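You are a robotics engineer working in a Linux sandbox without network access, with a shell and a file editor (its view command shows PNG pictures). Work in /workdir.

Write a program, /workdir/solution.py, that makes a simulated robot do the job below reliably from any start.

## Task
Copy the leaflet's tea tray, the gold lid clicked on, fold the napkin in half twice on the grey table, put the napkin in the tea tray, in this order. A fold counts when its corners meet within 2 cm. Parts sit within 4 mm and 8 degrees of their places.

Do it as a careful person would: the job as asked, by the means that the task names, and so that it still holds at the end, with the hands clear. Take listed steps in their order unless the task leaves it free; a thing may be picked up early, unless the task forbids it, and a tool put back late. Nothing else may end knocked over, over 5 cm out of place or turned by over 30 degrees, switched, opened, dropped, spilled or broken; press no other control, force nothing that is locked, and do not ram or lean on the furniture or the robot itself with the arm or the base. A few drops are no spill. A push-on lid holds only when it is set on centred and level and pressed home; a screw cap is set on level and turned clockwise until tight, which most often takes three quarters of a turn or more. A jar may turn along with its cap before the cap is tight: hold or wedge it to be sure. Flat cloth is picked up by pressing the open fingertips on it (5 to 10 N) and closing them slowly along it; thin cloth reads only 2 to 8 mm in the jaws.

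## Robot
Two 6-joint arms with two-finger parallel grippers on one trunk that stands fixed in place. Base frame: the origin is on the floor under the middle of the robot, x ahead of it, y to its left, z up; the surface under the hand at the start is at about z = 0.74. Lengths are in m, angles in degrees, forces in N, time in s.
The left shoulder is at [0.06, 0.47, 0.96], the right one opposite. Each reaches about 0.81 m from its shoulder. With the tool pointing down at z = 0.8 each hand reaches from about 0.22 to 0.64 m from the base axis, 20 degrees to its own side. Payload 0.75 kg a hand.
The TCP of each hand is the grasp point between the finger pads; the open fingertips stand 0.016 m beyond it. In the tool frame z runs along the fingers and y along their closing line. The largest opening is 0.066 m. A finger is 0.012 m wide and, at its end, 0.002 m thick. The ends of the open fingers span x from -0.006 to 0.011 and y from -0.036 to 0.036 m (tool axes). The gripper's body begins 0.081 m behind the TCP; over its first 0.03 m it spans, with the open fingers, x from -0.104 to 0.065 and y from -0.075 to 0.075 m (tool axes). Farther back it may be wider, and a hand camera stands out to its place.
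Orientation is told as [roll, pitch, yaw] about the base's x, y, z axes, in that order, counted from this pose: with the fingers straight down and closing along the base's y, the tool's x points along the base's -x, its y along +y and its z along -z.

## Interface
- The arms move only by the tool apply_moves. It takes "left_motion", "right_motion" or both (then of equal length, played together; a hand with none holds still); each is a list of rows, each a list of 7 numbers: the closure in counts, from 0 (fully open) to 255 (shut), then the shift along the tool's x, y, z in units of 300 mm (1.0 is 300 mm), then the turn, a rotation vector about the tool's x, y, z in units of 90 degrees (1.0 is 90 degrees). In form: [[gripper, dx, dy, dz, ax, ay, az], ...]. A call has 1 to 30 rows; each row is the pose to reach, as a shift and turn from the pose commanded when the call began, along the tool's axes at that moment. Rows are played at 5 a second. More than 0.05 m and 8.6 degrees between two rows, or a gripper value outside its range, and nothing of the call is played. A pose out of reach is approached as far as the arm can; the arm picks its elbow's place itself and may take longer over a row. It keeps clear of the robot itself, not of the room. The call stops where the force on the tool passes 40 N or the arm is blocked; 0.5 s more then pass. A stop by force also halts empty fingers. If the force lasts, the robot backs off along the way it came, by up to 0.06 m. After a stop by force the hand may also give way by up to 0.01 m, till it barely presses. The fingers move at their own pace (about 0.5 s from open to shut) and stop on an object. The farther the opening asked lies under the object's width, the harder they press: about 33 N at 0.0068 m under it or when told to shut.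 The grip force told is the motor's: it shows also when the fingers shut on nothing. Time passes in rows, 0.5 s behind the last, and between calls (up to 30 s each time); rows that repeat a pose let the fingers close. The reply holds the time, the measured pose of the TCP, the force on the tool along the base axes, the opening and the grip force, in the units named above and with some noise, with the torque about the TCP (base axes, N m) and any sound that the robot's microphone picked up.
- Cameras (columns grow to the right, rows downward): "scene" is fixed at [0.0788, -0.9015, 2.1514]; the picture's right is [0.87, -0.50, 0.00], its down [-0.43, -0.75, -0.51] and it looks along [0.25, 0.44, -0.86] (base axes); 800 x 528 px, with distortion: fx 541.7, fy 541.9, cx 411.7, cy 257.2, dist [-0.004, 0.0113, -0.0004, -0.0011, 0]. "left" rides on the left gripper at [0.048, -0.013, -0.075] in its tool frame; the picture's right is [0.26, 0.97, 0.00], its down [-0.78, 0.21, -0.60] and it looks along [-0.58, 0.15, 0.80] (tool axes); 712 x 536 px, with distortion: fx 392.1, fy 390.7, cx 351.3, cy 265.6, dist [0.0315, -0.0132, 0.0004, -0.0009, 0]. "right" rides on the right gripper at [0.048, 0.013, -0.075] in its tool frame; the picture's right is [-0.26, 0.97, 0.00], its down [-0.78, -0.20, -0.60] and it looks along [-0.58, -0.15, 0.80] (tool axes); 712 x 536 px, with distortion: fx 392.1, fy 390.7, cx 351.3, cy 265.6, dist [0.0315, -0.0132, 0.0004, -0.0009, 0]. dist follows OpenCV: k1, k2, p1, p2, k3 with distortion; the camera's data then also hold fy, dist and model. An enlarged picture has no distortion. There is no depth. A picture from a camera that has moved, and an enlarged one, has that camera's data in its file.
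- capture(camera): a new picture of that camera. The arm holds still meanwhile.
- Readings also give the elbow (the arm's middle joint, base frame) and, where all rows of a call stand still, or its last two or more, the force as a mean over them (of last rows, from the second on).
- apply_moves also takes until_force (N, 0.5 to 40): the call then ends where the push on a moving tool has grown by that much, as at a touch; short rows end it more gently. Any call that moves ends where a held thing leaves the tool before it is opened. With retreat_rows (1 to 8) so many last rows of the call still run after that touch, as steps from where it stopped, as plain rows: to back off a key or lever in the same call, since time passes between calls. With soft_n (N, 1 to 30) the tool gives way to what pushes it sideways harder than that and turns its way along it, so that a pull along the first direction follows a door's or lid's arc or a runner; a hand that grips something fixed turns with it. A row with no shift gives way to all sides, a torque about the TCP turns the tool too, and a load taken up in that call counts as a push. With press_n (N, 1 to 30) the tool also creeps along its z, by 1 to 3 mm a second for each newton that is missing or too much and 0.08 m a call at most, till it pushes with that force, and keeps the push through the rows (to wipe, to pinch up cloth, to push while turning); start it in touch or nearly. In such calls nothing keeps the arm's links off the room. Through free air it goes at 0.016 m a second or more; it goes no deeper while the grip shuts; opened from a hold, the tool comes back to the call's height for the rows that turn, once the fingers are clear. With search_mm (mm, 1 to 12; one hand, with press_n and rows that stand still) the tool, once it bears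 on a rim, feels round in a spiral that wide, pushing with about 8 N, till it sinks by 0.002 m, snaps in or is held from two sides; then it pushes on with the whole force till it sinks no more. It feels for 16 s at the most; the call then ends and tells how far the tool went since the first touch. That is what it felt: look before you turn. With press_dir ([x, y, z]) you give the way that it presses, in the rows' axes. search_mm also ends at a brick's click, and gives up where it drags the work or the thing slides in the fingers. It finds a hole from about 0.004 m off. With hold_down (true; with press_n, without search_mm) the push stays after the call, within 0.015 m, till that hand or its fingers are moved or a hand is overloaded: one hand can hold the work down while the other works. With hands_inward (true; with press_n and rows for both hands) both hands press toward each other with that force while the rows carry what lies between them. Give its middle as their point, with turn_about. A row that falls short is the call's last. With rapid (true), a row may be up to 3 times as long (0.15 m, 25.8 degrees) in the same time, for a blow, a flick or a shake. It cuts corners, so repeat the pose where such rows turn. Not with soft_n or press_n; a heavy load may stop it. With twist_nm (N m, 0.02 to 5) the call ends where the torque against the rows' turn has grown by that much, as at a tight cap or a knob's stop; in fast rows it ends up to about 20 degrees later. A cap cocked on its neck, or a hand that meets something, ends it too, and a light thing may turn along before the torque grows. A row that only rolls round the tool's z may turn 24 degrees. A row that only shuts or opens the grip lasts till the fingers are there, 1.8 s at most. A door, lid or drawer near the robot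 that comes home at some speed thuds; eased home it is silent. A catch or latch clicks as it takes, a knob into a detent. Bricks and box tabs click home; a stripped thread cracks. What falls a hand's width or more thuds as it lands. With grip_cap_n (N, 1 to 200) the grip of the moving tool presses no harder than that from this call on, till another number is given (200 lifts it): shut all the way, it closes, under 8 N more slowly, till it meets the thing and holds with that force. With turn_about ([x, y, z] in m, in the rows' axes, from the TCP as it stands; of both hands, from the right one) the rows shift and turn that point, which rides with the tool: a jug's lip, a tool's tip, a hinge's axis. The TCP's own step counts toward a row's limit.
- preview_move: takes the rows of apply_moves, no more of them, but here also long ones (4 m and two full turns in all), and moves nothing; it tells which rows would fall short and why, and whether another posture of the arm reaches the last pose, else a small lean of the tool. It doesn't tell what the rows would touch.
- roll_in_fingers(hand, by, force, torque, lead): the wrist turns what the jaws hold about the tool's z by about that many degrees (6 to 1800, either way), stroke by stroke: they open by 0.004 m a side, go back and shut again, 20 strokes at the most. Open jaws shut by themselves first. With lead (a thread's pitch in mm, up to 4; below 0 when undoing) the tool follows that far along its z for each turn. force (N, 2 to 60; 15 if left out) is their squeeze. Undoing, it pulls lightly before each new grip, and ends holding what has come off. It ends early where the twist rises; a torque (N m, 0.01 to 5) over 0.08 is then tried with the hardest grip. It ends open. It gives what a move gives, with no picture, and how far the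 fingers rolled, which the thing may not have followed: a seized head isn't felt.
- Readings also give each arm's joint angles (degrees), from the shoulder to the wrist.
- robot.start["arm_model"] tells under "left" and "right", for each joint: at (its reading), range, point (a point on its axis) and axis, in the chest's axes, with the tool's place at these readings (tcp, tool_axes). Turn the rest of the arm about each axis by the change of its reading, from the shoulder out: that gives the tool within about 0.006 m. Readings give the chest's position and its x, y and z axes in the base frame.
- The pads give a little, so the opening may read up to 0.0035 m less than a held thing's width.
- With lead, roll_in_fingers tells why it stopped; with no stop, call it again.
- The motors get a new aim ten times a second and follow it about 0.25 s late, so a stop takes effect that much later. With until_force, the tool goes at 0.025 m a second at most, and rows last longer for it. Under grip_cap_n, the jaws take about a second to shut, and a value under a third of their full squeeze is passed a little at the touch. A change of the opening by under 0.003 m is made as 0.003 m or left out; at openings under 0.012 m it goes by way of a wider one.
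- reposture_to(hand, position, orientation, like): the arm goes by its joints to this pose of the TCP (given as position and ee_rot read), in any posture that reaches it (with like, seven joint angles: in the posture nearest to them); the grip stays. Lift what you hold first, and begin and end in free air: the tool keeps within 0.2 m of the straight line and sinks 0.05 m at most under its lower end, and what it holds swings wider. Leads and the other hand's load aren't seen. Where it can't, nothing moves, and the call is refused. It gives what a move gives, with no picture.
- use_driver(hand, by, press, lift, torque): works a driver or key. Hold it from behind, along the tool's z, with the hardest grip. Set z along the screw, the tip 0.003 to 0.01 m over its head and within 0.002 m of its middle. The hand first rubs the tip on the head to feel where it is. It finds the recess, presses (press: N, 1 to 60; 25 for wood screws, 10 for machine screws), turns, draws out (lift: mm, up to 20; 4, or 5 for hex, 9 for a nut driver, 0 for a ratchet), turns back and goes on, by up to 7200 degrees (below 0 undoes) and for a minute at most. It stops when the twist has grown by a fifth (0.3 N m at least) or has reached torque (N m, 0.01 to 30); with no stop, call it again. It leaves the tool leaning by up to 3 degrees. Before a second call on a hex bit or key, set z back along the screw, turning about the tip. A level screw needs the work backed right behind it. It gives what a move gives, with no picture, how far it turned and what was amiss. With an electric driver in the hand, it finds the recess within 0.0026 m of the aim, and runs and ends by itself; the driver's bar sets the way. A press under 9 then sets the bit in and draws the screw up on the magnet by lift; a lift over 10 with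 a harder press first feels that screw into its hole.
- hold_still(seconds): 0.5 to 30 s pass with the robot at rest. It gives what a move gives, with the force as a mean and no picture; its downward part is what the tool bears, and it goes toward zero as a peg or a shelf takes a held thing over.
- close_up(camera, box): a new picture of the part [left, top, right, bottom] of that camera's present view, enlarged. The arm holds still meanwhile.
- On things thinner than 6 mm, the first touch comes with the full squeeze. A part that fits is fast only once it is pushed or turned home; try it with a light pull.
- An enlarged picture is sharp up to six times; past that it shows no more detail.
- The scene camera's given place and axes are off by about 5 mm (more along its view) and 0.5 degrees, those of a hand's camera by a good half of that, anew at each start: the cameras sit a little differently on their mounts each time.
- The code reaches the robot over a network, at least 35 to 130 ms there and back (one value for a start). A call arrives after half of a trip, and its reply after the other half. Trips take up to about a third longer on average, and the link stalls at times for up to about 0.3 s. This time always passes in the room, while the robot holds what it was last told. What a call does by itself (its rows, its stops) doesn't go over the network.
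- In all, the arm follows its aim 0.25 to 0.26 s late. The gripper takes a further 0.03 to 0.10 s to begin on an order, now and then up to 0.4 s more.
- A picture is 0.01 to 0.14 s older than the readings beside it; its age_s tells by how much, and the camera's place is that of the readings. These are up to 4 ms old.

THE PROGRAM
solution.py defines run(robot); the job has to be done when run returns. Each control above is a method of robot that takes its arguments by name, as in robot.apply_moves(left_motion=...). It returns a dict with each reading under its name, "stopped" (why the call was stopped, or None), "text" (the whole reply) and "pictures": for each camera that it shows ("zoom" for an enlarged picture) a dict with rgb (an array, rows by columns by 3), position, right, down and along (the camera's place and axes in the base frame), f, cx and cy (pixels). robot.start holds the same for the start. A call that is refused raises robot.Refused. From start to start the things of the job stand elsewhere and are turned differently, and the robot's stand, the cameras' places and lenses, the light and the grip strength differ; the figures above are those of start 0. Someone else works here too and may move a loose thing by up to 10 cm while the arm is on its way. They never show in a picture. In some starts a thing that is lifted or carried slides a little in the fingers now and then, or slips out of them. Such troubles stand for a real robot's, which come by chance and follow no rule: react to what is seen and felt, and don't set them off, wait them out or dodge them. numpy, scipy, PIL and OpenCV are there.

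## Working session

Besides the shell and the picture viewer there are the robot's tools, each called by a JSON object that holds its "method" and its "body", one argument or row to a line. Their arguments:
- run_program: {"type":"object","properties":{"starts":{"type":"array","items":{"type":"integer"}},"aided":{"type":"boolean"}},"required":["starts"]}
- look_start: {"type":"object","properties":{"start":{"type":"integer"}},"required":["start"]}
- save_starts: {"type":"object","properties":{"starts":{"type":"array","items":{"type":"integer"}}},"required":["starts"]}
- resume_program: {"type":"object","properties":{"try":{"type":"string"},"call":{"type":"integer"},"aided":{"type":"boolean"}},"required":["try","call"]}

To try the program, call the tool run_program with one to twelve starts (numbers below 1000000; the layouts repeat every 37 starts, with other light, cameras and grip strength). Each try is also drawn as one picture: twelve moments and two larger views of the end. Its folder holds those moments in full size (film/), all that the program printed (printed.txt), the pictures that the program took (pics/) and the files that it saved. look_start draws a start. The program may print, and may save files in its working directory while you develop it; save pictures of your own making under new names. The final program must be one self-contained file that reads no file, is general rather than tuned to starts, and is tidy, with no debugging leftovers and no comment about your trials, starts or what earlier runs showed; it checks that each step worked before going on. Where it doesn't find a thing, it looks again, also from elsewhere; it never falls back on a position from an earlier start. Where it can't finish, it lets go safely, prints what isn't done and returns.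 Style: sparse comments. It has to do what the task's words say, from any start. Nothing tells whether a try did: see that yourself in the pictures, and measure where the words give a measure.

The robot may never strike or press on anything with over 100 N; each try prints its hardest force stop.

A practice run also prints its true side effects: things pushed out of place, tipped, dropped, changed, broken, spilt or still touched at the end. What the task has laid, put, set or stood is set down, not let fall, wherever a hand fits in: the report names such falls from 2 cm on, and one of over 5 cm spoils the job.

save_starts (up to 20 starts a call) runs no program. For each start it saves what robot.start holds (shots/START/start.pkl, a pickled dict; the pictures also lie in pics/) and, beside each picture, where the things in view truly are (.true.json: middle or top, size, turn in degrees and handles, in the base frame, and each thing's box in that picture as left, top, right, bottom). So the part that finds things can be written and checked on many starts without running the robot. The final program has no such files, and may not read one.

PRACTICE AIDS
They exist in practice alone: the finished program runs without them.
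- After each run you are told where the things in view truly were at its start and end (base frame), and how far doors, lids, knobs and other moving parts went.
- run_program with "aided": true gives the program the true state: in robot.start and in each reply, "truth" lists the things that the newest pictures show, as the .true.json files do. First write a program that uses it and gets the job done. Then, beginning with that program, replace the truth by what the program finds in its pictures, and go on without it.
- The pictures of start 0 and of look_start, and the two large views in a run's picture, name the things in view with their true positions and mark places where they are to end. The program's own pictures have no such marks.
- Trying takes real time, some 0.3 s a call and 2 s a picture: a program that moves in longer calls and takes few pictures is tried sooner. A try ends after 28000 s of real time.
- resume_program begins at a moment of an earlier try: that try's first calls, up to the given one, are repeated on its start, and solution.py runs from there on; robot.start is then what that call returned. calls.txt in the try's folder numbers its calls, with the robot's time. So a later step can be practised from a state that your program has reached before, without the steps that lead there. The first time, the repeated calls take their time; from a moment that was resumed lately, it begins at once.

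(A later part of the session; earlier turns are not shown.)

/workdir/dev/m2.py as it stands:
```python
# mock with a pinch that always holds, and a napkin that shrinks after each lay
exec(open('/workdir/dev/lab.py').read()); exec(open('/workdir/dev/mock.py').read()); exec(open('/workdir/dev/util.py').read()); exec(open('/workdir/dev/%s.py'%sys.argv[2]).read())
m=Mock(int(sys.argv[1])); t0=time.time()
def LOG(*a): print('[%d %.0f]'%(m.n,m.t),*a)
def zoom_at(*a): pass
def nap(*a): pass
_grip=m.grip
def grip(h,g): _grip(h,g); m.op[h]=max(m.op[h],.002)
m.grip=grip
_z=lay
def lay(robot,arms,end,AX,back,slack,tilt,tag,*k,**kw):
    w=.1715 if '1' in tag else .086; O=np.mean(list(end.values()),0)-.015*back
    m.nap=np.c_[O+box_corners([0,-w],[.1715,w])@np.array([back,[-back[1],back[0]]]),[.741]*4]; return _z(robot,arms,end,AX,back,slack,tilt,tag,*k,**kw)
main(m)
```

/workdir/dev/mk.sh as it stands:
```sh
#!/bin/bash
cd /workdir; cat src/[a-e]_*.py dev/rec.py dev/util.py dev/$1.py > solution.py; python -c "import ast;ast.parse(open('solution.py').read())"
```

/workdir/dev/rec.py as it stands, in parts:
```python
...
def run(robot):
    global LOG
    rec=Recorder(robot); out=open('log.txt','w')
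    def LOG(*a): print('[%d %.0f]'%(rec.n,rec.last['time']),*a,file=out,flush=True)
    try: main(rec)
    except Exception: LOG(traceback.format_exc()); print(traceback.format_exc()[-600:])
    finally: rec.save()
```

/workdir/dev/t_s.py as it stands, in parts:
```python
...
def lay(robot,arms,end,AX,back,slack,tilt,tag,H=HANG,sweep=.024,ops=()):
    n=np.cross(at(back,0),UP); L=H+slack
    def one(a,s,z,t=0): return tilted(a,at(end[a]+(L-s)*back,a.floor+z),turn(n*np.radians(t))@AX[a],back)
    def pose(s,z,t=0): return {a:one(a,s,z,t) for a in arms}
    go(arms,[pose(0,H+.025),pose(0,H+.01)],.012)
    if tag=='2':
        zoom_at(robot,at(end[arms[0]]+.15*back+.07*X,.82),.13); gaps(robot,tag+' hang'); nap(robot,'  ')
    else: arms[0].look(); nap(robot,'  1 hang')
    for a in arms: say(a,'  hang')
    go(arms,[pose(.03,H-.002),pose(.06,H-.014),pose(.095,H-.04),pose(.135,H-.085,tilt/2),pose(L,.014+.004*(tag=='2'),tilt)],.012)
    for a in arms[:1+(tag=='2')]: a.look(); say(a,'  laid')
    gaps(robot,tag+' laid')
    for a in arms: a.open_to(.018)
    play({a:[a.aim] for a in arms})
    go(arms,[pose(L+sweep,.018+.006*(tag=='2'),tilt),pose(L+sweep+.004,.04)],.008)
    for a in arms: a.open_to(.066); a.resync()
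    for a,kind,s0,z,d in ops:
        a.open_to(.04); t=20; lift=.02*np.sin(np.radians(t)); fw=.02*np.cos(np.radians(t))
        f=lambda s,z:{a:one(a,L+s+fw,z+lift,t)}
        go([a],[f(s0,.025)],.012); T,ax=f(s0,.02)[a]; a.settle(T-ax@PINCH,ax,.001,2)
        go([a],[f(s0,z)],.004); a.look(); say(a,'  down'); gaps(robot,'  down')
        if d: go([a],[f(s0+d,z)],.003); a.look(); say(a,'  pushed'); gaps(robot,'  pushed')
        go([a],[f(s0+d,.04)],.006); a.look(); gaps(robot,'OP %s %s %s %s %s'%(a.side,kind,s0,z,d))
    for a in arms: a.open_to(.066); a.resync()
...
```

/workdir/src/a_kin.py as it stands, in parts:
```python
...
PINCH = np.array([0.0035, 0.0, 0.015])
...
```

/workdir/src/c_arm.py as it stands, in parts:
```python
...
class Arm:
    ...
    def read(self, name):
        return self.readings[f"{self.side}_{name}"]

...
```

```bash
cd /workdir; sed -i 's/f=lambda s,z:{a:one(a,L+s+fw,z+lift,t)}/f=lambda s,z:{a:one(a,L+s+fw,z+lift,-t)}/' dev/t_s.py; python dev/m2.py 49 t_s 2>&1 | grep -E "down|pushed|Trace|Error" | cut -c1-150; dev/mk.sh t_s
```

```text
[47 106]   down right tips [485.0, -83.0, 748.0] open 0.04 F [0, 0, 0] roll -19.6
[53 113]   down right tips [471.0, -83.0, 754.0] open 0.04 F [0, 0, 0] roll -19.6
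[55 115]   pushed right tips [482.0, -83.0, 754.0] open 0.04 F [0, 0, 0] roll -19.6
```

{"method": "run_program", "body": {
  "starts": [12,49,86,123,160,197,234,271,308,345],
  "aided": true
}}

```text
start 12: the program ran to its end; ended at 222 s after 132 calls; force stops 0; side effects: none; picture: runs/025_start12/film.png
truly, at the start (base frame, m): small tea cup middle [0.302, 0.528, 0.767], turned -171.0 degrees; small tea cup middle [0.642, 0.343, 0.767], turned 64.0 degrees; honey pot middle [0.728, 0.306, 0.777], turned -121.0 degrees; honey pot lid middle [0.284, 0.393, 0.754], turned 155.0 degrees; tea caddy middle [0.428, 0.483, 0.773], turned 168.0 degrees; tea strainer middle [0.464, 0.576, 0.754], turned -94.0 degrees; caddy lid middle [0.5, 0.399, 0.748], turned -68.0 degrees; napkin middle [0.458, 0.088, 0.74], its own corners [[0.283, 0.267, 0.741], [0.283, -0.077, 0.741], [0.624, -0.084, 0.741], [0.625, 0.26, 0.741]], 100% lying open; grey table top [0.585, 0.06, 0.74], turned -90.0 degrees; tea tray top [0.396, -0.285, 0.746], turned -90.0 degrees; tea tray middle [0.44, -0.285, 0.749], turned -90.0 degrees
truly, at the end (base frame, m): small tea cup middle [0.302, 0.528, 0.767], turned -171.0 degrees; small tea cup middle [0.642, 0.343, 0.767], turned 64.0 degrees; honey pot middle [0.728, 0.306, 0.777], turned -121.0 degrees; honey pot lid middle [0.284, 0.393, 0.754], turned 155.0 degrees; tea caddy middle [0.428, 0.483, 0.773], turned 168.0 degrees; tea strainer middle [0.464, 0.576, 0.754], turned -94.0 degrees; caddy lid middle [0.5, 0.399, 0.748], turned -68.0 degrees; napkin middle [0.403, 0.018, 0.744], its own corners [[0.306, 0.106, 0.741], [0.328, 0.072, 0.741], [0.332, 0.073, 0.74], [0.318, 0.106, 0.741]], 28%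 lying open; grey table top [0.585, 0.06, 0.74], turned -90.0 degrees; tea tray top [0.396, -0.285, 0.746], turned -90.0 degrees; tea tray middle [0.44, -0.285, 0.749], turned -90.0 degrees

start 49: the program ran to its end; ended at 213 s after 126 calls; force stops 0; side effects: none; picture: runs/025_start49/film.png
truly, at the start (base frame, m): small tea cup middle [0.302, 0.528, 0.767], turned -171.0 degrees; small tea cup middle [0.642, 0.343, 0.767], turned 64.0 degrees; honey pot middle [0.728, 0.306, 0.777], turned -121.0 degrees; honey pot lid middle [0.284, 0.393, 0.754], turned 155.0 degrees; tea caddy middle [0.428, 0.483, 0.773], turned 168.0 degrees; tea strainer middle [0.464, 0.576, 0.754], turned -94.0 degrees; caddy lid middle [0.5, 0.399, 0.748], turned -68.0 degrees; napkin middle [0.458, 0.088, 0.74], its own corners [[0.283, 0.267, 0.741], [0.283, -0.077, 0.741], [0.624, -0.084, 0.741], [0.625, 0.26, 0.741]], 100% lying open; grey table top [0.585, 0.06, 0.74], turned -90.0 degrees; tea tray top [0.396, -0.285, 0.746], turned -90.0 degrees; tea tray middle [0.44, -0.285, 0.749], turned -90.0 degrees
truly, at the end (base frame, m): small tea cup middle [0.302, 0.528, 0.767], turned -171.0 degrees; small tea cup middle [0.642, 0.343, 0.767], turned 64.0 degrees; honey pot middle [0.728, 0.306, 0.777], turned -121.0 degrees; honey pot lid middle [0.284, 0.393, 0.754], turned 155.0 degrees; tea caddy middle [0.428, 0.483, 0.773], turned 168.0 degrees; tea strainer middle [0.464, 0.576, 0.754], turned -94.0 degrees; caddy lid middle [0.5, 0.399, 0.748], turned -68.0 degrees; napkin middle [0.392, -0.303, 0.75], its own corners [[0.298, -0.221, 0.747], [0.327, -0.222, 0.746], [0.319, -0.224, 0.747], [0.308, -0.222, 0.747]], 27% lying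 open; grey table top [0.585, 0.06, 0.74], turned -90.0 degrees; tea tray middle [0.44, -0.285, 0.749], turned -90.0 degrees

start 86: the program ran to its end; ended at 219 s after 129 calls; force stops 0; side effects: none; picture: runs/025_start86/film.png
truly, at the start (base frame, m): small tea cup middle [0.302, 0.528, 0.767], turned -171.0 degrees; small tea cup middle [0.642, 0.343, 0.767], turned 64.0 degrees; honey pot middle [0.728, 0.306, 0.777], turned -121.0 degrees; honey pot lid middle [0.284, 0.393, 0.754], turned 155.0 degrees; tea caddy middle [0.428, 0.484, 0.773], turned 168.0 degrees; tea strainer middle [0.464, 0.576, 0.754], turned -94.0 degrees; caddy lid middle [0.5, 0.4, 0.748], turned -68.0 degrees; napkin middle [0.458, 0.088, 0.74], its own corners [[0.283, 0.267, 0.741], [0.283, -0.076, 0.741], [0.624, -0.083, 0.741], [0.624, 0.26, 0.741]], 100% lying open; grey table top [0.585, 0.06, 0.74], turned -90.0 degrees; tea tray top [0.397, -0.285, 0.746], turned -90.0 degrees; tea tray middle [0.44, -0.285, 0.749], turned -90.0 degrees
truly, at the end (base frame, m): small tea cup middle [0.302, 0.528, 0.767], turned -171.0 degrees; small tea cup middle [0.642, 0.343, 0.767], turned 64.0 degrees; honey pot middle [0.728, 0.306, 0.777], turned -121.0 degrees; honey pot lid middle [0.284, 0.393, 0.754], turned 155.0 degrees; tea caddy middle [0.428, 0.484, 0.773], turned 168.0 degrees; tea strainer middle [0.464, 0.576, 0.754], turned -94.0 degrees; caddy lid middle [0.5, 0.4, 0.748], turned -68.0 degrees; napkin middle [0.392, -0.287, 0.75], its own corners [[0.305, -0.207, 0.749], [0.324, -0.209, 0.746], [0.322, -0.198, 0.747], [0.318, -0.197, 0.748]], 27% lying open; grey table top [0.585, 0.06, 0.74], turned -90.0 degrees; tea tray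 top [0.397, -0.285, 0.746], turned -90.0 degrees; tea tray middle [0.44, -0.285, 0.749], turned -90.0 degrees

start 123: the program ran to its end; ended at 212 s after 126 calls; force stops 0; side effects: none; picture: runs/025_start123/film.png
truly, at the start (base frame, m): small tea cup middle [0.302, 0.528, 0.767], turned -171.0 degrees; small tea cup middle [0.642, 0.343, 0.767], turned 64.0 degrees; honey pot middle [0.728, 0.306, 0.777], turned -121.0 degrees; honey pot lid middle [0.284, 0.393, 0.754], turned 155.0 degrees; tea caddy middle [0.428, 0.483, 0.773], turned 168.0 degrees; tea strainer middle [0.464, 0.576, 0.754], turned -94.0 degrees; caddy lid middle [0.5, 0.399, 0.748], turned -68.0 degrees; napkin middle [0.458, 0.088, 0.74], its own corners [[0.283, 0.267, 0.741], [0.283, -0.077, 0.741], [0.624, -0.084, 0.741], [0.625, 0.26, 0.741]], 100% lying open; grey table top [0.585, 0.06, 0.74], turned -90.0 degrees; tea tray top [0.396, -0.285, 0.746], turned -90.0 degrees; tea tray middle [0.44, -0.285, 0.749], turned -90.0 degrees
truly, at the end (base frame, m): small tea cup middle [0.302, 0.528, 0.767], turned -171.0 degrees; small tea cup middle [0.642, 0.343, 0.767], turned 64.0 degrees; honey pot middle [0.728, 0.306, 0.777], turned -121.0 degrees; honey pot lid middle [0.284, 0.393, 0.754], turned 155.0 degrees; tea caddy middle [0.428, 0.483, 0.773], turned 168.0 degrees; tea strainer middle [0.464, 0.576, 0.754], turned -94.0 degrees; caddy lid middle [0.5, 0.399, 0.748], turned -68.0 degrees; napkin middle [0.402, 0.024, 0.745], its own corners [[0.313, 0.118, 0.741], [0.328, 0.079, 0.741], [0.327, 0.08, 0.741], [0.326, 0.116, 0.741]], 27% lying open; grey table top [0.585, 0.06, 0.74], turned -90.0 degrees; tea tray middle [0.44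, -0.285, 0.749], turned -90.0 degrees

start 160: the program ran to its end; ended at 219 s after 130 calls; force stops 0; side effects: none; picture: runs/025_start160/film.png
truly, at the start (base frame, m): small tea cup middle [0.302, 0.528, 0.767], turned -171.0 degrees; small tea cup middle [0.642, 0.343, 0.767], turned 64.0 degrees; honey pot middle [0.728, 0.306, 0.777], turned -121.0 degrees; honey pot lid middle [0.284, 0.393, 0.754], turned 155.0 degrees; tea caddy middle [0.428, 0.484, 0.773], turned 168.0 degrees; tea strainer middle [0.464, 0.576, 0.754], turned -94.0 degrees; caddy lid middle [0.5, 0.4, 0.748], turned -68.0 degrees; napkin middle [0.458, 0.088, 0.74], its own corners [[0.283, 0.267, 0.741], [0.283, -0.076, 0.741], [0.624, -0.083, 0.741], [0.624, 0.26, 0.741]], 100% lying open; grey table top [0.585, 0.06, 0.74], turned -90.0 degrees; tea tray top [0.397, -0.285, 0.746], turned -90.0 degrees; tea tray middle [0.44, -0.285, 0.749], turned -90.0 degrees
truly, at the end (base frame, m): small tea cup middle [0.302, 0.528, 0.767], turned -171.0 degrees; small tea cup middle [0.642, 0.343, 0.767], turned 64.0 degrees; honey pot middle [0.728, 0.306, 0.777], turned -121.0 degrees; honey pot lid middle [0.284, 0.393, 0.754], turned 155.0 degrees; tea caddy middle [0.428, 0.484, 0.773], turned 168.0 degrees; tea strainer middle [0.464, 0.576, 0.754], turned -94.0 degrees; caddy lid middle [0.5, 0.4, 0.748], turned -68.0 degrees; napkin middle [0.379, -0.281, 0.751], its own corners [[0.268, -0.23, 0.767], [0.308, -0.218, 0.747], [0.312, -0.186, 0.747], [0.297, -0.188, 0.747]], 30% lying open; grey table top [0.585, 0.06, 0.74], turned -90.0 degrees; tea tray top [0.397, -0.285, 0.746], turned -90.0 degrees; tea tray middle [0.44, -0.285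, 0.749], turned -90.0 degrees

start 197: the program ran to its end; ended at 219 s after 132 calls; force stops 0; side effects: none; picture: runs/025_start197/film.png
truly, at the start (base frame, m): small tea cup middle [0.302, 0.528, 0.767], turned -171.0 degrees; small tea cup middle [0.642, 0.343, 0.767], turned 64.0 degrees; honey pot middle [0.728, 0.306, 0.777], turned -121.0 degrees; honey pot lid middle [0.284, 0.393, 0.754], turned 155.0 degrees; tea caddy middle [0.428, 0.484, 0.773], turned 168.0 degrees; tea strainer middle [0.464, 0.576, 0.754], turned -94.0 degrees; caddy lid middle [0.5, 0.4, 0.748], turned -68.0 degrees; napkin middle [0.458, 0.088, 0.74], its own corners [[0.283, 0.267, 0.741], [0.283, -0.076, 0.741], [0.624, -0.083, 0.741], [0.624, 0.26, 0.741]], 100% lying open; grey table top [0.585, 0.06, 0.74], turned -90.0 degrees; tea tray top [0.397, -0.285, 0.746], turned -90.0 degrees; tea tray middle [0.44, -0.285, 0.749], turned -90.0 degrees
truly, at the end (base frame, m): small tea cup middle [0.302, 0.528, 0.767], turned -171.0 degrees; small tea cup middle [0.642, 0.343, 0.767], turned 64.0 degrees; honey pot middle [0.728, 0.306, 0.777], turned -121.0 degrees; honey pot lid middle [0.284, 0.393, 0.754], turned 155.0 degrees; tea caddy middle [0.428, 0.484, 0.773], turned 168.0 degrees; tea strainer middle [0.464, 0.576, 0.754], turned -94.0 degrees; caddy lid middle [0.5, 0.4, 0.748], turned -68.0 degrees; napkin middle [0.405, 0.029, 0.746], its own corners [[0.317, 0.124, 0.741], [0.333, 0.084, 0.741], [0.33, 0.085, 0.741], [0.331, 0.12, 0.741]], 28% lying open; grey table top [0.585, 0.06, 0.74], turned -90.0 degrees; tea tray top [0.397, -0.285, 0.746], turned -90.0 degrees; tea tray middle [0.44, -0.285, 0.749], turned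 -90.0 degrees

start 234: the program ran to its end; ended at 205 s after 122 calls; force stops 0; side effects: none; picture: runs/025_start234/film.png
truly, at the start (base frame, m): small tea cup middle [0.302, 0.528, 0.767], turned -171.0 degrees; small tea cup middle [0.642, 0.343, 0.767], turned 64.0 degrees; honey pot middle [0.728, 0.306, 0.777], turned -121.0 degrees; honey pot lid middle [0.284, 0.393, 0.754], turned 155.0 degrees; tea caddy middle [0.428, 0.483, 0.773], turned 168.0 degrees; tea strainer middle [0.464, 0.576, 0.754], turned -94.0 degrees; caddy lid middle [0.5, 0.399, 0.748], turned -68.0 degrees; napkin middle [0.458, 0.088, 0.74], its own corners [[0.283, 0.267, 0.741], [0.283, -0.077, 0.741], [0.624, -0.084, 0.741], [0.625, 0.26, 0.741]], 100% lying open; grey table top [0.585, 0.06, 0.74], turned -90.0 degrees; tea tray top [0.396, -0.285, 0.746], turned -90.0 degrees; tea tray middle [0.44, -0.285, 0.749], turned -90.0 degrees
truly, at the end (base frame, m): small tea cup middle [0.302, 0.528, 0.767], turned -171.0 degrees; small tea cup middle [0.642, 0.343, 0.767], turned 64.0 degrees; honey pot middle [0.728, 0.306, 0.777], turned -121.0 degrees; honey pot lid middle [0.284, 0.393, 0.754], turned 155.0 degrees; tea caddy middle [0.428, 0.483, 0.773], turned 168.0 degrees; caddy lid middle [0.5, 0.399, 0.748], turned -68.0 degrees; napkin middle [0.394, -0.294, 0.751], its own corners [[0.304, -0.211, 0.747], [0.326, -0.223, 0.747], [0.338, -0.192, 0.747], [0.334, -0.192, 0.747]], 28% lying open; grey table top [0.585, 0.06, 0.74], turned -90.0 degrees; tea tray top [0.396, -0.285, 0.746], turned -90.0 degrees; tea tray middle [0.44, -0.285, 0.749], turned -90.0 degrees

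start 271: the program ran to its end; ended at 222 s after 123 calls; force stops 0; side effects: none; picture: runs/025_start271/film.png
truly, at the start (base frame, m): small tea cup middle [0.302, 0.528, 0.767], turned -171.0 degrees; small tea cup middle [0.642, 0.343, 0.767], turned 64.0 degrees; honey pot middle [0.728, 0.306, 0.777], turned -121.0 degrees; honey pot lid middle [0.284, 0.393, 0.754], turned 155.0 degrees; tea caddy middle [0.428, 0.483, 0.773], turned 168.0 degrees; tea strainer middle [0.464, 0.576, 0.754], turned -94.0 degrees; caddy lid middle [0.5, 0.399, 0.748], turned -68.0 degrees; napkin middle [0.458, 0.088, 0.74], its own corners [[0.283, 0.267, 0.741], [0.283, -0.077, 0.741], [0.624, -0.084, 0.741], [0.625, 0.26, 0.741]], 100% lying open; grey table top [0.585, 0.06, 0.74], turned -90.0 degrees; tea tray top [0.396, -0.285, 0.746], turned -90.0 degrees; tea tray middle [0.44, -0.285, 0.749], turned -90.0 degrees
truly, at the end (base frame, m): small tea cup middle [0.302, 0.528, 0.767], turned -171.0 degrees; small tea cup middle [0.642, 0.343, 0.767], turned 64.0 degrees; honey pot middle [0.728, 0.306, 0.777], turned -121.0 degrees; honey pot lid middle [0.284, 0.393, 0.754], turned 155.0 degrees; tea caddy middle [0.428, 0.483, 0.773], turned 168.0 degrees; tea strainer middle [0.464, 0.576, 0.754], turned -94.0 degrees; caddy lid middle [0.5, 0.399, 0.748], turned -68.0 degrees; napkin middle [0.404, 0.027, 0.745], its own corners [[0.314, 0.121, 0.741], [0.334, 0.087, 0.741], [0.337, 0.088, 0.74], [0.326, 0.119, 0.741]], 27% lying open; grey table top [0.585, 0.06, 0.74], turned -90.0 degrees; tea tray top [0.396, -0.285, 0.746], turned -90.0 degrees; tea tray middle [0.44, -0.285, 0.749], turned -90.0 degrees

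start 308: the program ran to its end; ended at 212 s after 122 calls; force stops 0; side effects: none; picture: runs/025_start308/film.png
truly, at the start (base frame, m): small tea cup middle [0.302, 0.528, 0.767], turned -171.0 degrees; small tea cup middle [0.642, 0.343, 0.767], turned 64.0 degrees; honey pot middle [0.728, 0.306, 0.777], turned -121.0 degrees; tea caddy middle [0.428, 0.483, 0.773], turned 168.0 degrees; tea strainer middle [0.464, 0.576, 0.754], turned -94.0 degrees; caddy lid middle [0.5, 0.399, 0.748], turned -68.0 degrees; napkin middle [0.458, 0.088, 0.74], its own corners [[0.283, 0.267, 0.741], [0.283, -0.077, 0.741], [0.624, -0.084, 0.741], [0.625, 0.26, 0.741]], 100% lying open; grey table top [0.585, 0.06, 0.74], turned -90.0 degrees; tea tray top [0.396, -0.285, 0.746], turned -90.0 degrees
truly, at the end (base frame, m): small tea cup middle [0.302, 0.528, 0.767], turned -171.0 degrees; small tea cup middle [0.642, 0.343, 0.767], turned 64.0 degrees; honey pot middle [0.728, 0.306, 0.777], turned -121.0 degrees; honey pot lid middle [0.284, 0.393, 0.754], turned 155.0 degrees; tea caddy middle [0.428, 0.483, 0.773], turned 168.0 degrees; tea strainer middle [0.464, 0.576, 0.754], turned -94.0 degrees; caddy lid middle [0.5, 0.399, 0.748], turned -68.0 degrees; napkin middle [0.389, -0.291, 0.75], its own corners [[0.287, -0.222, 0.747], [0.317, -0.214, 0.747], [0.315, -0.208, 0.747], [0.308, -0.209, 0.748]], 28% lying open; grey table top [0.585, 0.06, 0.74], turned -90.0 degrees; tea tray middle [0.44, -0.285, 0.749], turned -90.0 degrees

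start 345: the program ran to its end; ended at 233 s after 131 calls; force stops 0; side effects: none; picture: runs/025_start345/film.png
truly, at the start (base frame, m): small tea cup middle [0.302, 0.528, 0.767], turned -171.0 degrees; small tea cup middle [0.642, 0.343, 0.767], turned 64.0 degrees; honey pot middle [0.728, 0.306, 0.777], turned -121.0 degrees; honey pot lid middle [0.284, 0.393, 0.754], turned 155.0 degrees; tea caddy middle [0.428, 0.483, 0.773], turned 168.0 degrees; tea strainer middle [0.464, 0.576, 0.754], turned -94.0 degrees; caddy lid middle [0.5, 0.399, 0.748], turned -68.0 degrees; napkin middle [0.458, 0.088, 0.74], its own corners [[0.283, 0.267, 0.741], [0.283, -0.077, 0.741], [0.624, -0.084, 0.741], [0.625, 0.26, 0.741]], 100% lying open; grey table top [0.585, 0.06, 0.74], turned -90.0 degrees; tea tray top [0.396, -0.285, 0.746], turned -90.0 degrees
truly, at the end (base frame, m): small tea cup middle [0.302, 0.528, 0.767], turned -171.0 degrees; small tea cup middle [0.642, 0.343, 0.767], turned 64.0 degrees; honey pot middle [0.728, 0.306, 0.777], turned -121.0 degrees; honey pot lid middle [0.284, 0.393, 0.754], turned 155.0 degrees; tea caddy middle [0.428, 0.483, 0.773], turned 168.0 degrees; tea strainer middle [0.464, 0.576, 0.754], turned -94.0 degrees; caddy lid middle [0.5, 0.399, 0.748], turned -68.0 degrees; napkin middle [0.403, 0.015, 0.744], its own corners [[0.316, 0.109, 0.741], [0.325, 0.075, 0.741], [0.333, 0.076, 0.741], [0.349, 0.091, 0.74]], 27% lying open; grey table top [0.585, 0.06, 0.74], turned -90.0 degrees; tea tray middle [0.44, -0.285, 0.749], turned -90.0 degrees
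```

```bash
cd /workdir; cat > dev/g.sh <<'E'
#!/bin/bash
# g.sh run regex
for d in /workdir/runs/$1_start*; do echo "== ${d##*start} $(grep -h VARIANT $d/log.txt | sed 's/.*VARIANT//')"; grep -E "$2" $d/log.txt | sed -E 's/ open [0-9.]+ top 0\./ ^/; s/^\[[0-9]+ [0-9]+\] +//; s/GAPS //; s/, /,/g; s/\.0\b//g' | cut -c1-${3:-110}; done
E
chmod +x dev/g.sh; dev/g.sh 025 "1 laid G|OP |PINCH 3|2 hang G|FOLD 2|END"
```

```text
== 12  nin 0.006 centre 0.0 depth 0.014 roll 0 [('right', 'iron', '-0.004', '0.001', '0'), ('right', 'push', '-0.012', '0.008', '0.011')]
1 laid [[3,-8,-1],[8,-9,0],[-6,-343,-1],[-1,-344,0]] ^769
OP right iron -0.004 0.001 0 [[2,-8,-1],[8,-9,0],[-6,-343,-1],[0,-344,0]] ^755
OP right push -0.012 0.008 0.011 [[2,-8,-1],[7,-9,0],[-5,-343,-1],[0,-344,0]] ^755
2 hang [[10,-1,-6],[5,4,-12],[15,-35,3],[10,-30,-3]] ^931
FOLD 2 [[13,0,0],[4,1,-1],[22,-34,0],[13,-33,-1]] ^774
PINCH 3 right tips [411,-51,743] open 0 F [-3,-5.5,4.9] roll -0.3
END [[12,0,0],[4,1,-1],[22,-34,0],[14,-33,-1]] ^771
== 123  nin 0.009 centre -0.003 depth 0.014 roll 12 [('right', 'iron', '0.004', '0.001', '0'), ('left', 'iron', '0', '0.001', '0')]
1 laid [[5,-6,0],[4,-6,0],[-6,-344,0],[-7,-344,0]] ^768
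OP right iron 0.004 0.001 0 [[5,-6,0],[4,-6,0],[-6,-344,0],[-7,-344,0]] ^754
OP left iron 0 0.001 0 [[4,-7,-1],[4,-7,0],[-8,-344,-1],[-8,-344,0]] ^755
2 hang [[12,-4,-5],[0,2,-5],[9,-35,-1],[-3,-29,-1]] ^93
FOLD 2 [[13,-2,0],[-1,1,0],[15,-39,0],[1,-36,0]] ^765
PINCH 3 right tips [413,-53,742] open 0 F [-2.9,-4.5,3] roll 11.5
END [[13,-2,0],[-1,1,0],[15,-39,0],[1,-36,0]] ^765
== 160  nin 0.006 centre -0.003 depth 0.02 roll 0 [('right', 'iron', '-0.004', '0.001', '0'), ('left', 'iron', '0', '0.001', '0')]
1 laid [[2,-8,-1],[3,-8,0],[-8,-344,-1],[-7,-344,0]] ^769
OP right iron -0.004 0.001 0 [[3,-8,-1],[3,-8,0],[-7,-344,-1],[-7,-344,0]] ^755
OP left iron 0 0.001 0 [[2,-8,-1],[3,-8,0],[-8,-344,-1],[-7,-344,0]] ^755
2 hang [[14,-2,-8],[-1,-1,-5],[24,-46,-7],[9,-45,-4]] ^932
FOLD 2 [[15,4,0],[-1,1,-1],[29,-29,0],[13,-32,-1]] ^777
PINCH 3 right tips [409,-45,744] open 0.0079 F [-3.4,-4.9,4.7] roll -0.2
END [[29,42,-20],[4,32,0],[40,12,-20],[15,2,0]] ^774
== 197  nin 0.009 centre 0.0 depth 0.014 roll 12 [('right', 'iron', '-0.004', '0.001', '0'), ('right', 'push', '-0.018', '0.006', '0.011'), ('left', 'iron', '0', '0.001', '0')]
1 laid [[8,-8,0],[4,-6,0],[-17,-344,0],[-21,-342,0]] ^768
OP right iron -0.004 0.001 0 [[8,-8,0],[4,-6,0],[-16,-344,0],[-20,-342,0]] ^754
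OP right push -0.018 0.006 0.011 [[8,-8,0],[4,-6,0],[-16,-344,0],[-20,-342,0]] ^754
OP left iron 0 0.001 0 [[8,-8,0],[4,-6,0],[-16,-344,0],[-20,-342,0]] ^755
2 hang [[14,-11,-1],[-2,5,-4],[10,-39,0],[-6,-23,-3]] ^929
FOLD 2 [[14,-4,0],[-2,1,0],[16,-40,0],[0,-35,0]] ^777
PINCH 3 right tips [415,-48,742] open 0.0006 F [-2.8,-4.2,3.8] roll 11.4
END [[14,-4,0],[-3,1,0],[16,-40,0],[-1,-35,0]] ^777
== 234  nin 0.009 centre 0.0 depth 0.02 roll 0 [('right', 'iron', '-0.004', '0.001', '0'), ('left', 'iron', '0', '0.001', '0')]
1 laid [[5,-9,-1],[7,-9,-1],[-5,-344,0],[-3,-344,0]] ^768
OP right iron -0.004 0.001 0 [[4,-10,-1],[7,-10,-1],[-4,-344,0],[-1,-344,0]] ^756
OP left iron 0 0.001 0 [[3,-10,-1],[7,-10,-1],[-5,-344,0],[-1,-344,0]] ^756
2 hang [[18,-14,-5],[0,2,-7],[11,-36,0],[-7,-20,-2]] ^929
FOLD 2 [[16,0,0],[3,1,0],[14,-38,0],[1,-37,0]] ^767
PINCH 3 right tips [417,-46,744] open 0.0022 F [-3.2,-4.7,5.9] roll -0.2
END [[30,19,0],[12,31,0],[22,-12,0],[4,0,0]] ^776
== 271  nin 0.006 centre 0.003 depth 0.014 roll 12 [('right', 'iron', '0.004', '0.001', '0'), ('right', 'push', '-0.012', '0.008', '0.007')]
1 laid [[4,-7,0],[6,-8,0],[-11,-343,0],[-9,-344,0]] ^768
OP right iron 0.004 0.001 0 [[5,-7,0],[6,-7,0],[-9,-344,0],[-8,-344,0]] ^755
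OP right push -0.012 0.008 0.007 [[5,-7,0],[6,-7,0],[-9,-344,0],[-8,-344,0]] ^755
2 hang [[16,-23,-4],[1,2,-6],[15,-49,-4],[0,-24,-6]] ^93
FOLD 2 [[11,-1,0],[3,1,-1],[19,-33,0],[11,-31,-1]] ^783
PINCH 3 right tips [412,-51,742] open 0 F [-2.4,-5,5.7] roll 11.6
END [[12,-2,0],[3,1,-1],[20,-34,0],[11,-31,-1]] ^777
== 308  nin 0.006 centre 0.0 depth 0.014 roll 12 [('right', 'iron', '-0.004', '0.001', '0'), ('right', 'push', '-0.012', '0.008', '0.007')]
1 laid [[5,-9,0],[7,-8,0],[-12,-344,0],[-10,-343,0]] ^769
OP right iron -0.004 0.001 0 [[5,-9,0],[6,-8,0],[-12,-344,0],[-11,-343,0]] ^755
OP right push -0.012 0.008 0.007 [[5,-9,0],[6,-8,0],[-12,-344,0],[-11,-343,0]] ^755
2 hang [[14,-5,3],[-3,7,0],[15,-33,-3],[-2,-21,-6]] ^927
FOLD 2 [[13,-4,0],[-1,5,-1],[18,-44,0],[4,-35,-1]] ^769
PINCH 3 right tips [408,-37,743] open 0.0068 F [-2.8,-4.7,5.1] roll 11.5
END [[21,13,1],[-2,6,0],[30,8,0],[7,1,-1]] ^768
== 345  nin 0.009 centre -0.003 depth 0.014 roll 0 [('right', 'iron', '0.004', '0.001', '0'), ('right', 'push', '-0.012', '0.006', '0.011')]
1 laid [[20,-28,0],[5,-7,0],[-15,-344,0],[-30,-323,0]] ^769
OP right iron 0.004 0.001 0 [[20,-26,0],[5,-7,0],[-15,-343,0],[-30,-324,0]] ^755
OP right push -0.012 0.006 0.011 [[20,-26,0],[5,-7,0],[-15,-343,0],[-30,-324,0]] ^755
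2 hang [[37,-22,9],[4,-1,-17],[10,-28,10],[-23,-7,-16]] ^928
FOLD 2 [[33,-18,0],[8,1,0],[9,-35,0],[-16,-16,0]] ^765
PINCH 3 right tips [404,-51,743] open 0 F [-2.9,-5.9,6] roll -0.1
END [[33,-18,-1],[8,1,0],[9,-34,0],[-16,-15,1]] ^763
== 49  nin 0.006 centre -0.003 depth 0.02 roll 0 [('right', 'iron', '0.004', '0.001', '0'), ('right', 'push', '-0.018', '0.008', '0.007')]
1 laid [[5,-10,0],[4,-9,0],[-11,-344,0],[-12,-343,0]] ^769
OP right iron 0.004 0.001 0 [[5,-10,0],[4,-9,0],[-11,-344,0],[-12,-343,0]] ^755
OP right push -0.018 0.008 0.007 [[5,-10,0],[4,-9,0],[-11,-344,0],[-12,-343,0]] ^755
2 hang [[7,-9,2],[-12,15,1],[19,-41,-1],[0,-17,-2]] ^926
FOLD 2 [[6,-5,0],[-23,22,1],[39,-32,-1],[10,-5,0]] ^769
PINCH 3 right tips [399,-34,749] open 0.0033 F [-2.6,-4.6,4.6] roll 0.1
END [[10,-1,0],[-8,-2,1],[29,-1,-1],[11,-2,0]] ^77
== 86  nin 0.009 centre 0.003 depth 0.02 roll 12 [('right', 'iron', '0.004', '0.001', '0'), ('right', 'push', '-0.018', '0.006', '0.011')]
1 laid [[4,-7,-1],[5,-8,0],[-9,-343,-1],[-8,-344,0]] ^768
OP right iron 0.004 0.001 0 [[4,-7,-1],[5,-8,0],[-9,-343,-1],[-8,-344,0]] ^755
OP right push -0.018 0.006 0.011 [[4,-7,-1],[5,-8,0],[-9,-343,-1],[-8,-344,0]] ^755
2 hang [[12,-10,-6],[-1,7,-5],[11,-45,0],[-2,-28,1]] ^93
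FOLD 2 [[11,2,0],[-2,11,0],[14,-49,0],[1,-40,0]] ^776
PINCH 3 right tips [405,-35,748] open 0.0017 F [-1.2,-3.4,9.8] roll 12.2
END [[13,10,-1],[-2,11,1],[19,-2,-3],[4,-1,-1]] ^778
```

```bash
cd /workdir; dev/g.sh 025 "hang (r|l|\[)|laid (r|l)" | head -24; for s in 12 123 160 197 234 271; do grep -A1 -E "2 hang G|FOLD 2" runs/025_start$s/log.txt | grep -v "GAPS\|--" | cut -c1-100; done; python - <<'E'
import re,subprocess
specs=[]
for s in (12,123,160,197,234,271,308,86):
    t=open(f'/workdir/runs/025_start{s}/log.txt').read()
    n=int(re.findall(r'\[(\d+) \d+\] 2 hang GAPS',t)[0]); m=int(re.findall(r'\[(\d+) \d+\] FOLD 2',t)[0])
    specs.append(f'025_{s}:{n},{m}:z')
subprocess.run(['python','dev/pk.py','dev/n030.jpg','4','480','-']+specs)
E
```

```text
== 12  nin 0.006 centre 0.0 depth 0.014 roll 0 [('right', 'iron', '-0.004', '0.001', '0'), ('right', 'push', '-0.012', '0.008', '0.011')]
1 hang [[273,253,755],[269,-90,749],[272,-100,754],[286,243,754]] 0.09 0.921 {}
hang right tips [277,-76,906] open 0.002 F [-0.3,-0.3,1.5] roll 0.3
hang left tips [278,231,908] open 0.0017 F [0.6,-0.3,1.7] roll 0
laid right tips [470,-76,755] open 0.002 F [-5.9,-3.7,1.7] roll 7.6
hang right tips [326,164,915] open 0.0023 F [-1.1,-9.2,-1.1] roll 23.6
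hang left tips [470,165,913] open 0.0017 F [-0.4,0.4,1.8] roll 0.2
laid right tips [327,-29,758] open 0.0026 F [2.1,5.1,-2.6] roll 0.2
laid left tips [470,-31,760] open 0.0017 F [-2.4,2.9,1.2] roll -14.9
== 123  nin 0.009 centre -0.003 depth 0.014 roll 12 [('right', 'iron', '0.004', '0.001', '0'), ('left', 'iron', '0', '0.001', '0')]
1 hang [[277,253,754],[265,-90,750],[272,-97,751],[286,245,755]] 0.08 0.92 {}
hang right tips [277,-76,907] open 0.002 F [0.3,0.6,0.5] roll -0
hang left tips [278,231,908] open 0.002 F [-0.7,-1,2] roll 0.2
laid right tips [469,-75,755] open 0.0021 F [-5.1,-2.9,0.8] roll 7.8
hang right tips [327,163,915] open 0.0027 F [-1.9,-8.6,-1.5] roll 23.5
hang left tips [469,164,914] open 0.0018 F [-0.4,-0.6,2.2] roll 0
laid right tips [327,-29,759] open 0.0027 F [2.3,4.4,-2.5] roll 0.1
laid left tips [470,-31,761] open 0.0018 F [1.3,-2.4,1.8] roll -15.4
== 160  nin 0.006 centre -0.003 depth 0.02 roll 0 [('right', 'iron', '-0.004', '0.001', '0'), ('left', 'iron', '0', '0.001', '0')]
1 hang [[271,251,754],[269,-92,751],[275,-100,752],[279,242,753]] 0.07 0.92 {}
hang right tips [278,-77,908] open 0.0022 F [-0.3,0.8,1.7] roll 0.1
hang left tips [278,233,908] open 0.0022 F [0.3,-0.1,1.4] roll 0.2
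laid right tips [469,-77,755] open 0.0022 F [-5.8,-4.1,0.7] roll 7.9
hang right tips [322,163,915] open 0.0022 F [-1.4,-9.9,0] roll 23.4
[97 168]    [[308, 188, 766], [323, 153, 769], [328, 157, 757], [318, 187, 760]] 0.11 0.931 {}
[106 186]    [[305, 115, 741], [327, 81, 741], [331, 82, 740], [318, 115, 741]] 0.28 0.774 {}
[90 159]    [[314, 180, 762], [323, 145, 761], [323, 147, 756], [326, 176, 757]] 0.1 0.93 {}
[99 175]    [[313, 118, 741], [328, 79, 741], [327, 80, 741], [326, 116, 741]] 0.27 0.765 {}
[94 166]    [[303, 189, 768], [327, 143, 761], [326, 142, 756], [317, 187, 760]] 0.1 0.932 {}
[103 183]    [[302, 112, 741], [331, 83, 741], [330, 84, 740], [317, 116, 741]] 0.29 0.777 {}
[97 166]    [[315, 185, 761], [325, 146, 761], [323, 151, 757], [329, 174, 760]] 0.11 0.929 {}
[106 183]    [[317, 119, 741], [333, 79, 741], [331, 80, 741], [331, 115, 741]] 0.27 0.777 {}
[87 153]    [[315, 183, 762], [326, 147, 762], [326, 149, 755], [333, 169, 757]] 0.1 0.929 {}
[96 169]    [[311, 116, 741], [325, 78, 741], [328, 79, 741], [327, 116, 741]] 0.28 0.767 {}
[87 168]    [[310, 196, 765], [325, 147, 761], [326, 149, 755], [326, 173, 761]] 0.12 0.93 {}
[96 185]    [[315, 120, 741], [334, 87, 741], [337, 88, 740], [326, 119, 741]] 0.27 0.783 {}
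16
```

View /workdir/dev/n030.jpg

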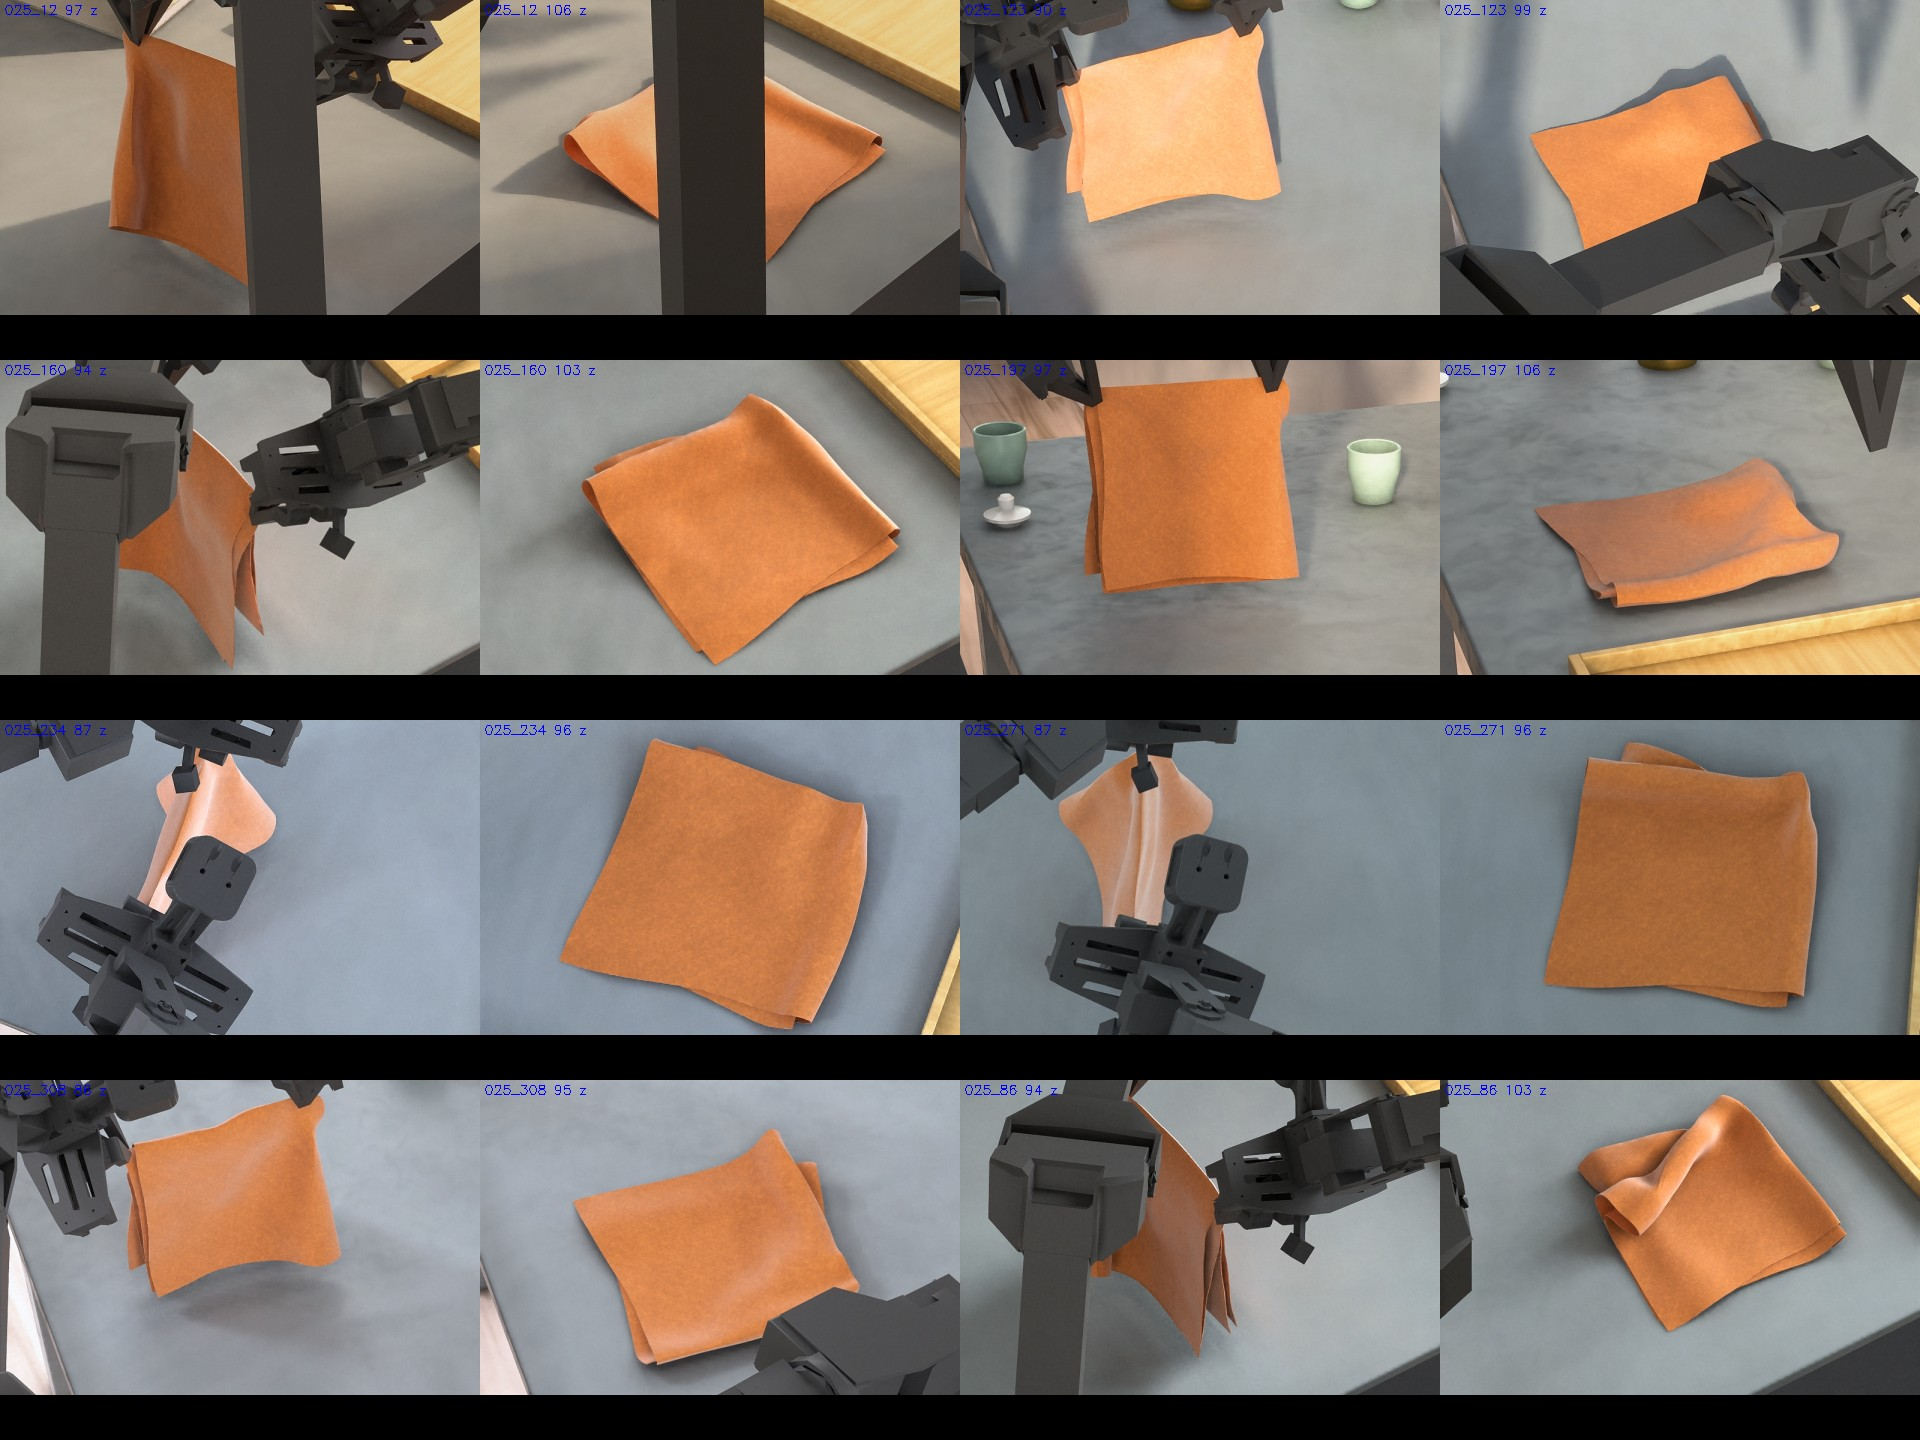

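```bash
cd /workdir; for s in 160 234 308 86 49; do echo $s; grep -E "3 (pinched|half|rim|laid) G|END|FOLD 2" runs/025_start$s/log.txt | cut -c1-100; done;  python - <<'E'
import re,subprocess
specs=[]
for s in (160,234,49):
    t=open(f'/workdir/runs/025_start{s}/log.txt').read()
    n=int(re.findall(r'\[(\d+) \d+\] PINCH 3',t)[0])
    specs.append(f'025_{s}:{n-4}-{n+30}')
subprocess.run(['python','dev/pk.py','dev/n031.jpg','5','384','-']+specs)
E
```

```text
160
[103 183] FOLD 2 GAPS [[15, 4, 0], [-1, 1, -1], [29, -29, 0], [13, -32, -1]] open 0.29 top 0.777
[115 200] 3 pinched GAPS [[24, 21, 0], [0, 1, 0], [38, -11, 0], [14, -31, 0]] open 0.28 top 0.777
[120 204] 3 half GAPS [[28, 31, 0], [0, 1, 0], [42, 0, 0], [14, -30, 0]] open 0.27 top 0.797
[123 208] 3 rim GAPS [[27, 40, 0], [0, 1, 0], [43, 10, 0], [16, -29, 0]] open 0.29 top 0.795
[125 213] 3 laid GAPS [[28, 43, -20], [4, 32, 0], [39, 13, -20], [15, 2, 0]] open 0.3 top 0.78
[130 219] END GAPS [[29, 42, -20], [4, 32, 0], [40, 12, -20], [15, 2, 0]] open 0.3 top 0.774
234
[96 169] FOLD 2 GAPS [[16, 0, 0], [3, 1, 0], [14, -38, 0], [1, -37, 0]] open 0.28 top 0.767
[107 186] 3 pinched GAPS [[23, 19, 0], [2, 1, 0], [22, -12, 0], [1, -30, 0]] open 0.25 top 0.771
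[112 190] 3 half GAPS [[24, 18, 0], [3, 2, 0], [22, -14, 0], [1, -30, 0]] open 0.25 top 0.794
[115 194] 3 rim GAPS [[30, 16, 0], [3, 1, 0], [22, -15, 0], [-5, -30, 0]] open 0.25 top 0.804
[117 199] 3 laid GAPS [[30, 20, 0], [12, 32, 0], [22, -12, 0], [4, 0, 0]] open 0.27 top 0.779
[122 205] END GAPS [[30, 19, 0], [12, 31, 0], [22, -12, 0], [4, 0, 0]] open 0.28 top 0.776
308
[95 173] FOLD 2 GAPS [[13, -4, 0], [-1, 5, -1], [18, -44, 0], [4, -35, -1]] open 0.26 top 0.769
[107 191] 3 pinched GAPS [[18, 6, -3], [0, 6, -1], [23, -34, -3], [5, -34, -1]] open 0.27 top 0.768
[112 195] 3 half GAPS [[18, 7, -3], [0, 5, -1], [25, -31, -3], [7, -33, -1]] open 0.26 top 0.78
[115 200] 3 rim GAPS [[19, 11, 0], [0, 6, -1], [27, -28, 0], [8, -33, -1]] open 0.27 top 0.784
[117 205] 3 laid GAPS [[21, 13, 1], [-2, 6, 0], [30, 8, 0], [7, 1, -1]] open 0.28 top 0.768
[122 211] END GAPS [[21, 13, 1], [-2, 6, 0], [30, 8, 0], [7, 1, -1]] open 0.28 top 0.768
86
[103 182] FOLD 2 GAPS [[11, 2, 0], [-2, 11, 0], [14, -49, 0], [1, -40, 0]] open 0.26 top 0.776
[114 199] 3 pinched GAPS [[11, 7, 0], [-2, 10, 0], [19, -40, 0], [6, -37, 0]] open 0.25 top 0.773
[119 203] 3 half GAPS [[11, 7, -1], [-2, 10, 0], [18, -39, -1], [5, -36, 0]] open 0.25 top 0.783
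[122 207] 3 rim GAPS [[12, 9, -1], [-1, 10, 0], [16, -37, -1], [3, -36, 0]] open 0.26 top 0.792
[124 213] 3 laid GAPS [[13, 10, -1], [-1, 11, 1], [18, -2, -3], [4, -1, -1]] open 0.28 top 0.778
[129 219] END GAPS [[13, 10, -1], [-2, 11, 1], [19, -2, -3], [4, -1, -1]] open 0.27 top 0.778
49
[100 176] FOLD 2 GAPS [[6, -5, 0], [-23, 22, 1], [39, -32, -1], [10, -5, 0]] open 0.26 top 0.769
[111 193] 3 pinched GAPS [[9, -1, 0], [-24, 21, 1], [43, -26, -1], [10, -4, 0]] open 0.25 top 0.767
[116 197] 3 half GAPS [[9, -3, 0], [-25, 19, 1], [44, -26, -1], [10, -4, 0]] open 0.24 top 0.788
[119 202] 3 rim GAPS [[9, -3, 0], [-22, 18, 1], [42, -23, -1], [11, -2, 0]] open 0.24 top 0.795
[121 207] 3 laid GAPS [[10, -2, 0], [-8, -2, 1], [29, -1, -1], [11, -1, 0]] open 0.27 top 0.771
[126 213] END GAPS [[10, -1, 0], [-8, -2, 1], [29, -1, -1], [11, -2, 0]] open 0.27 top 0.77
30
```

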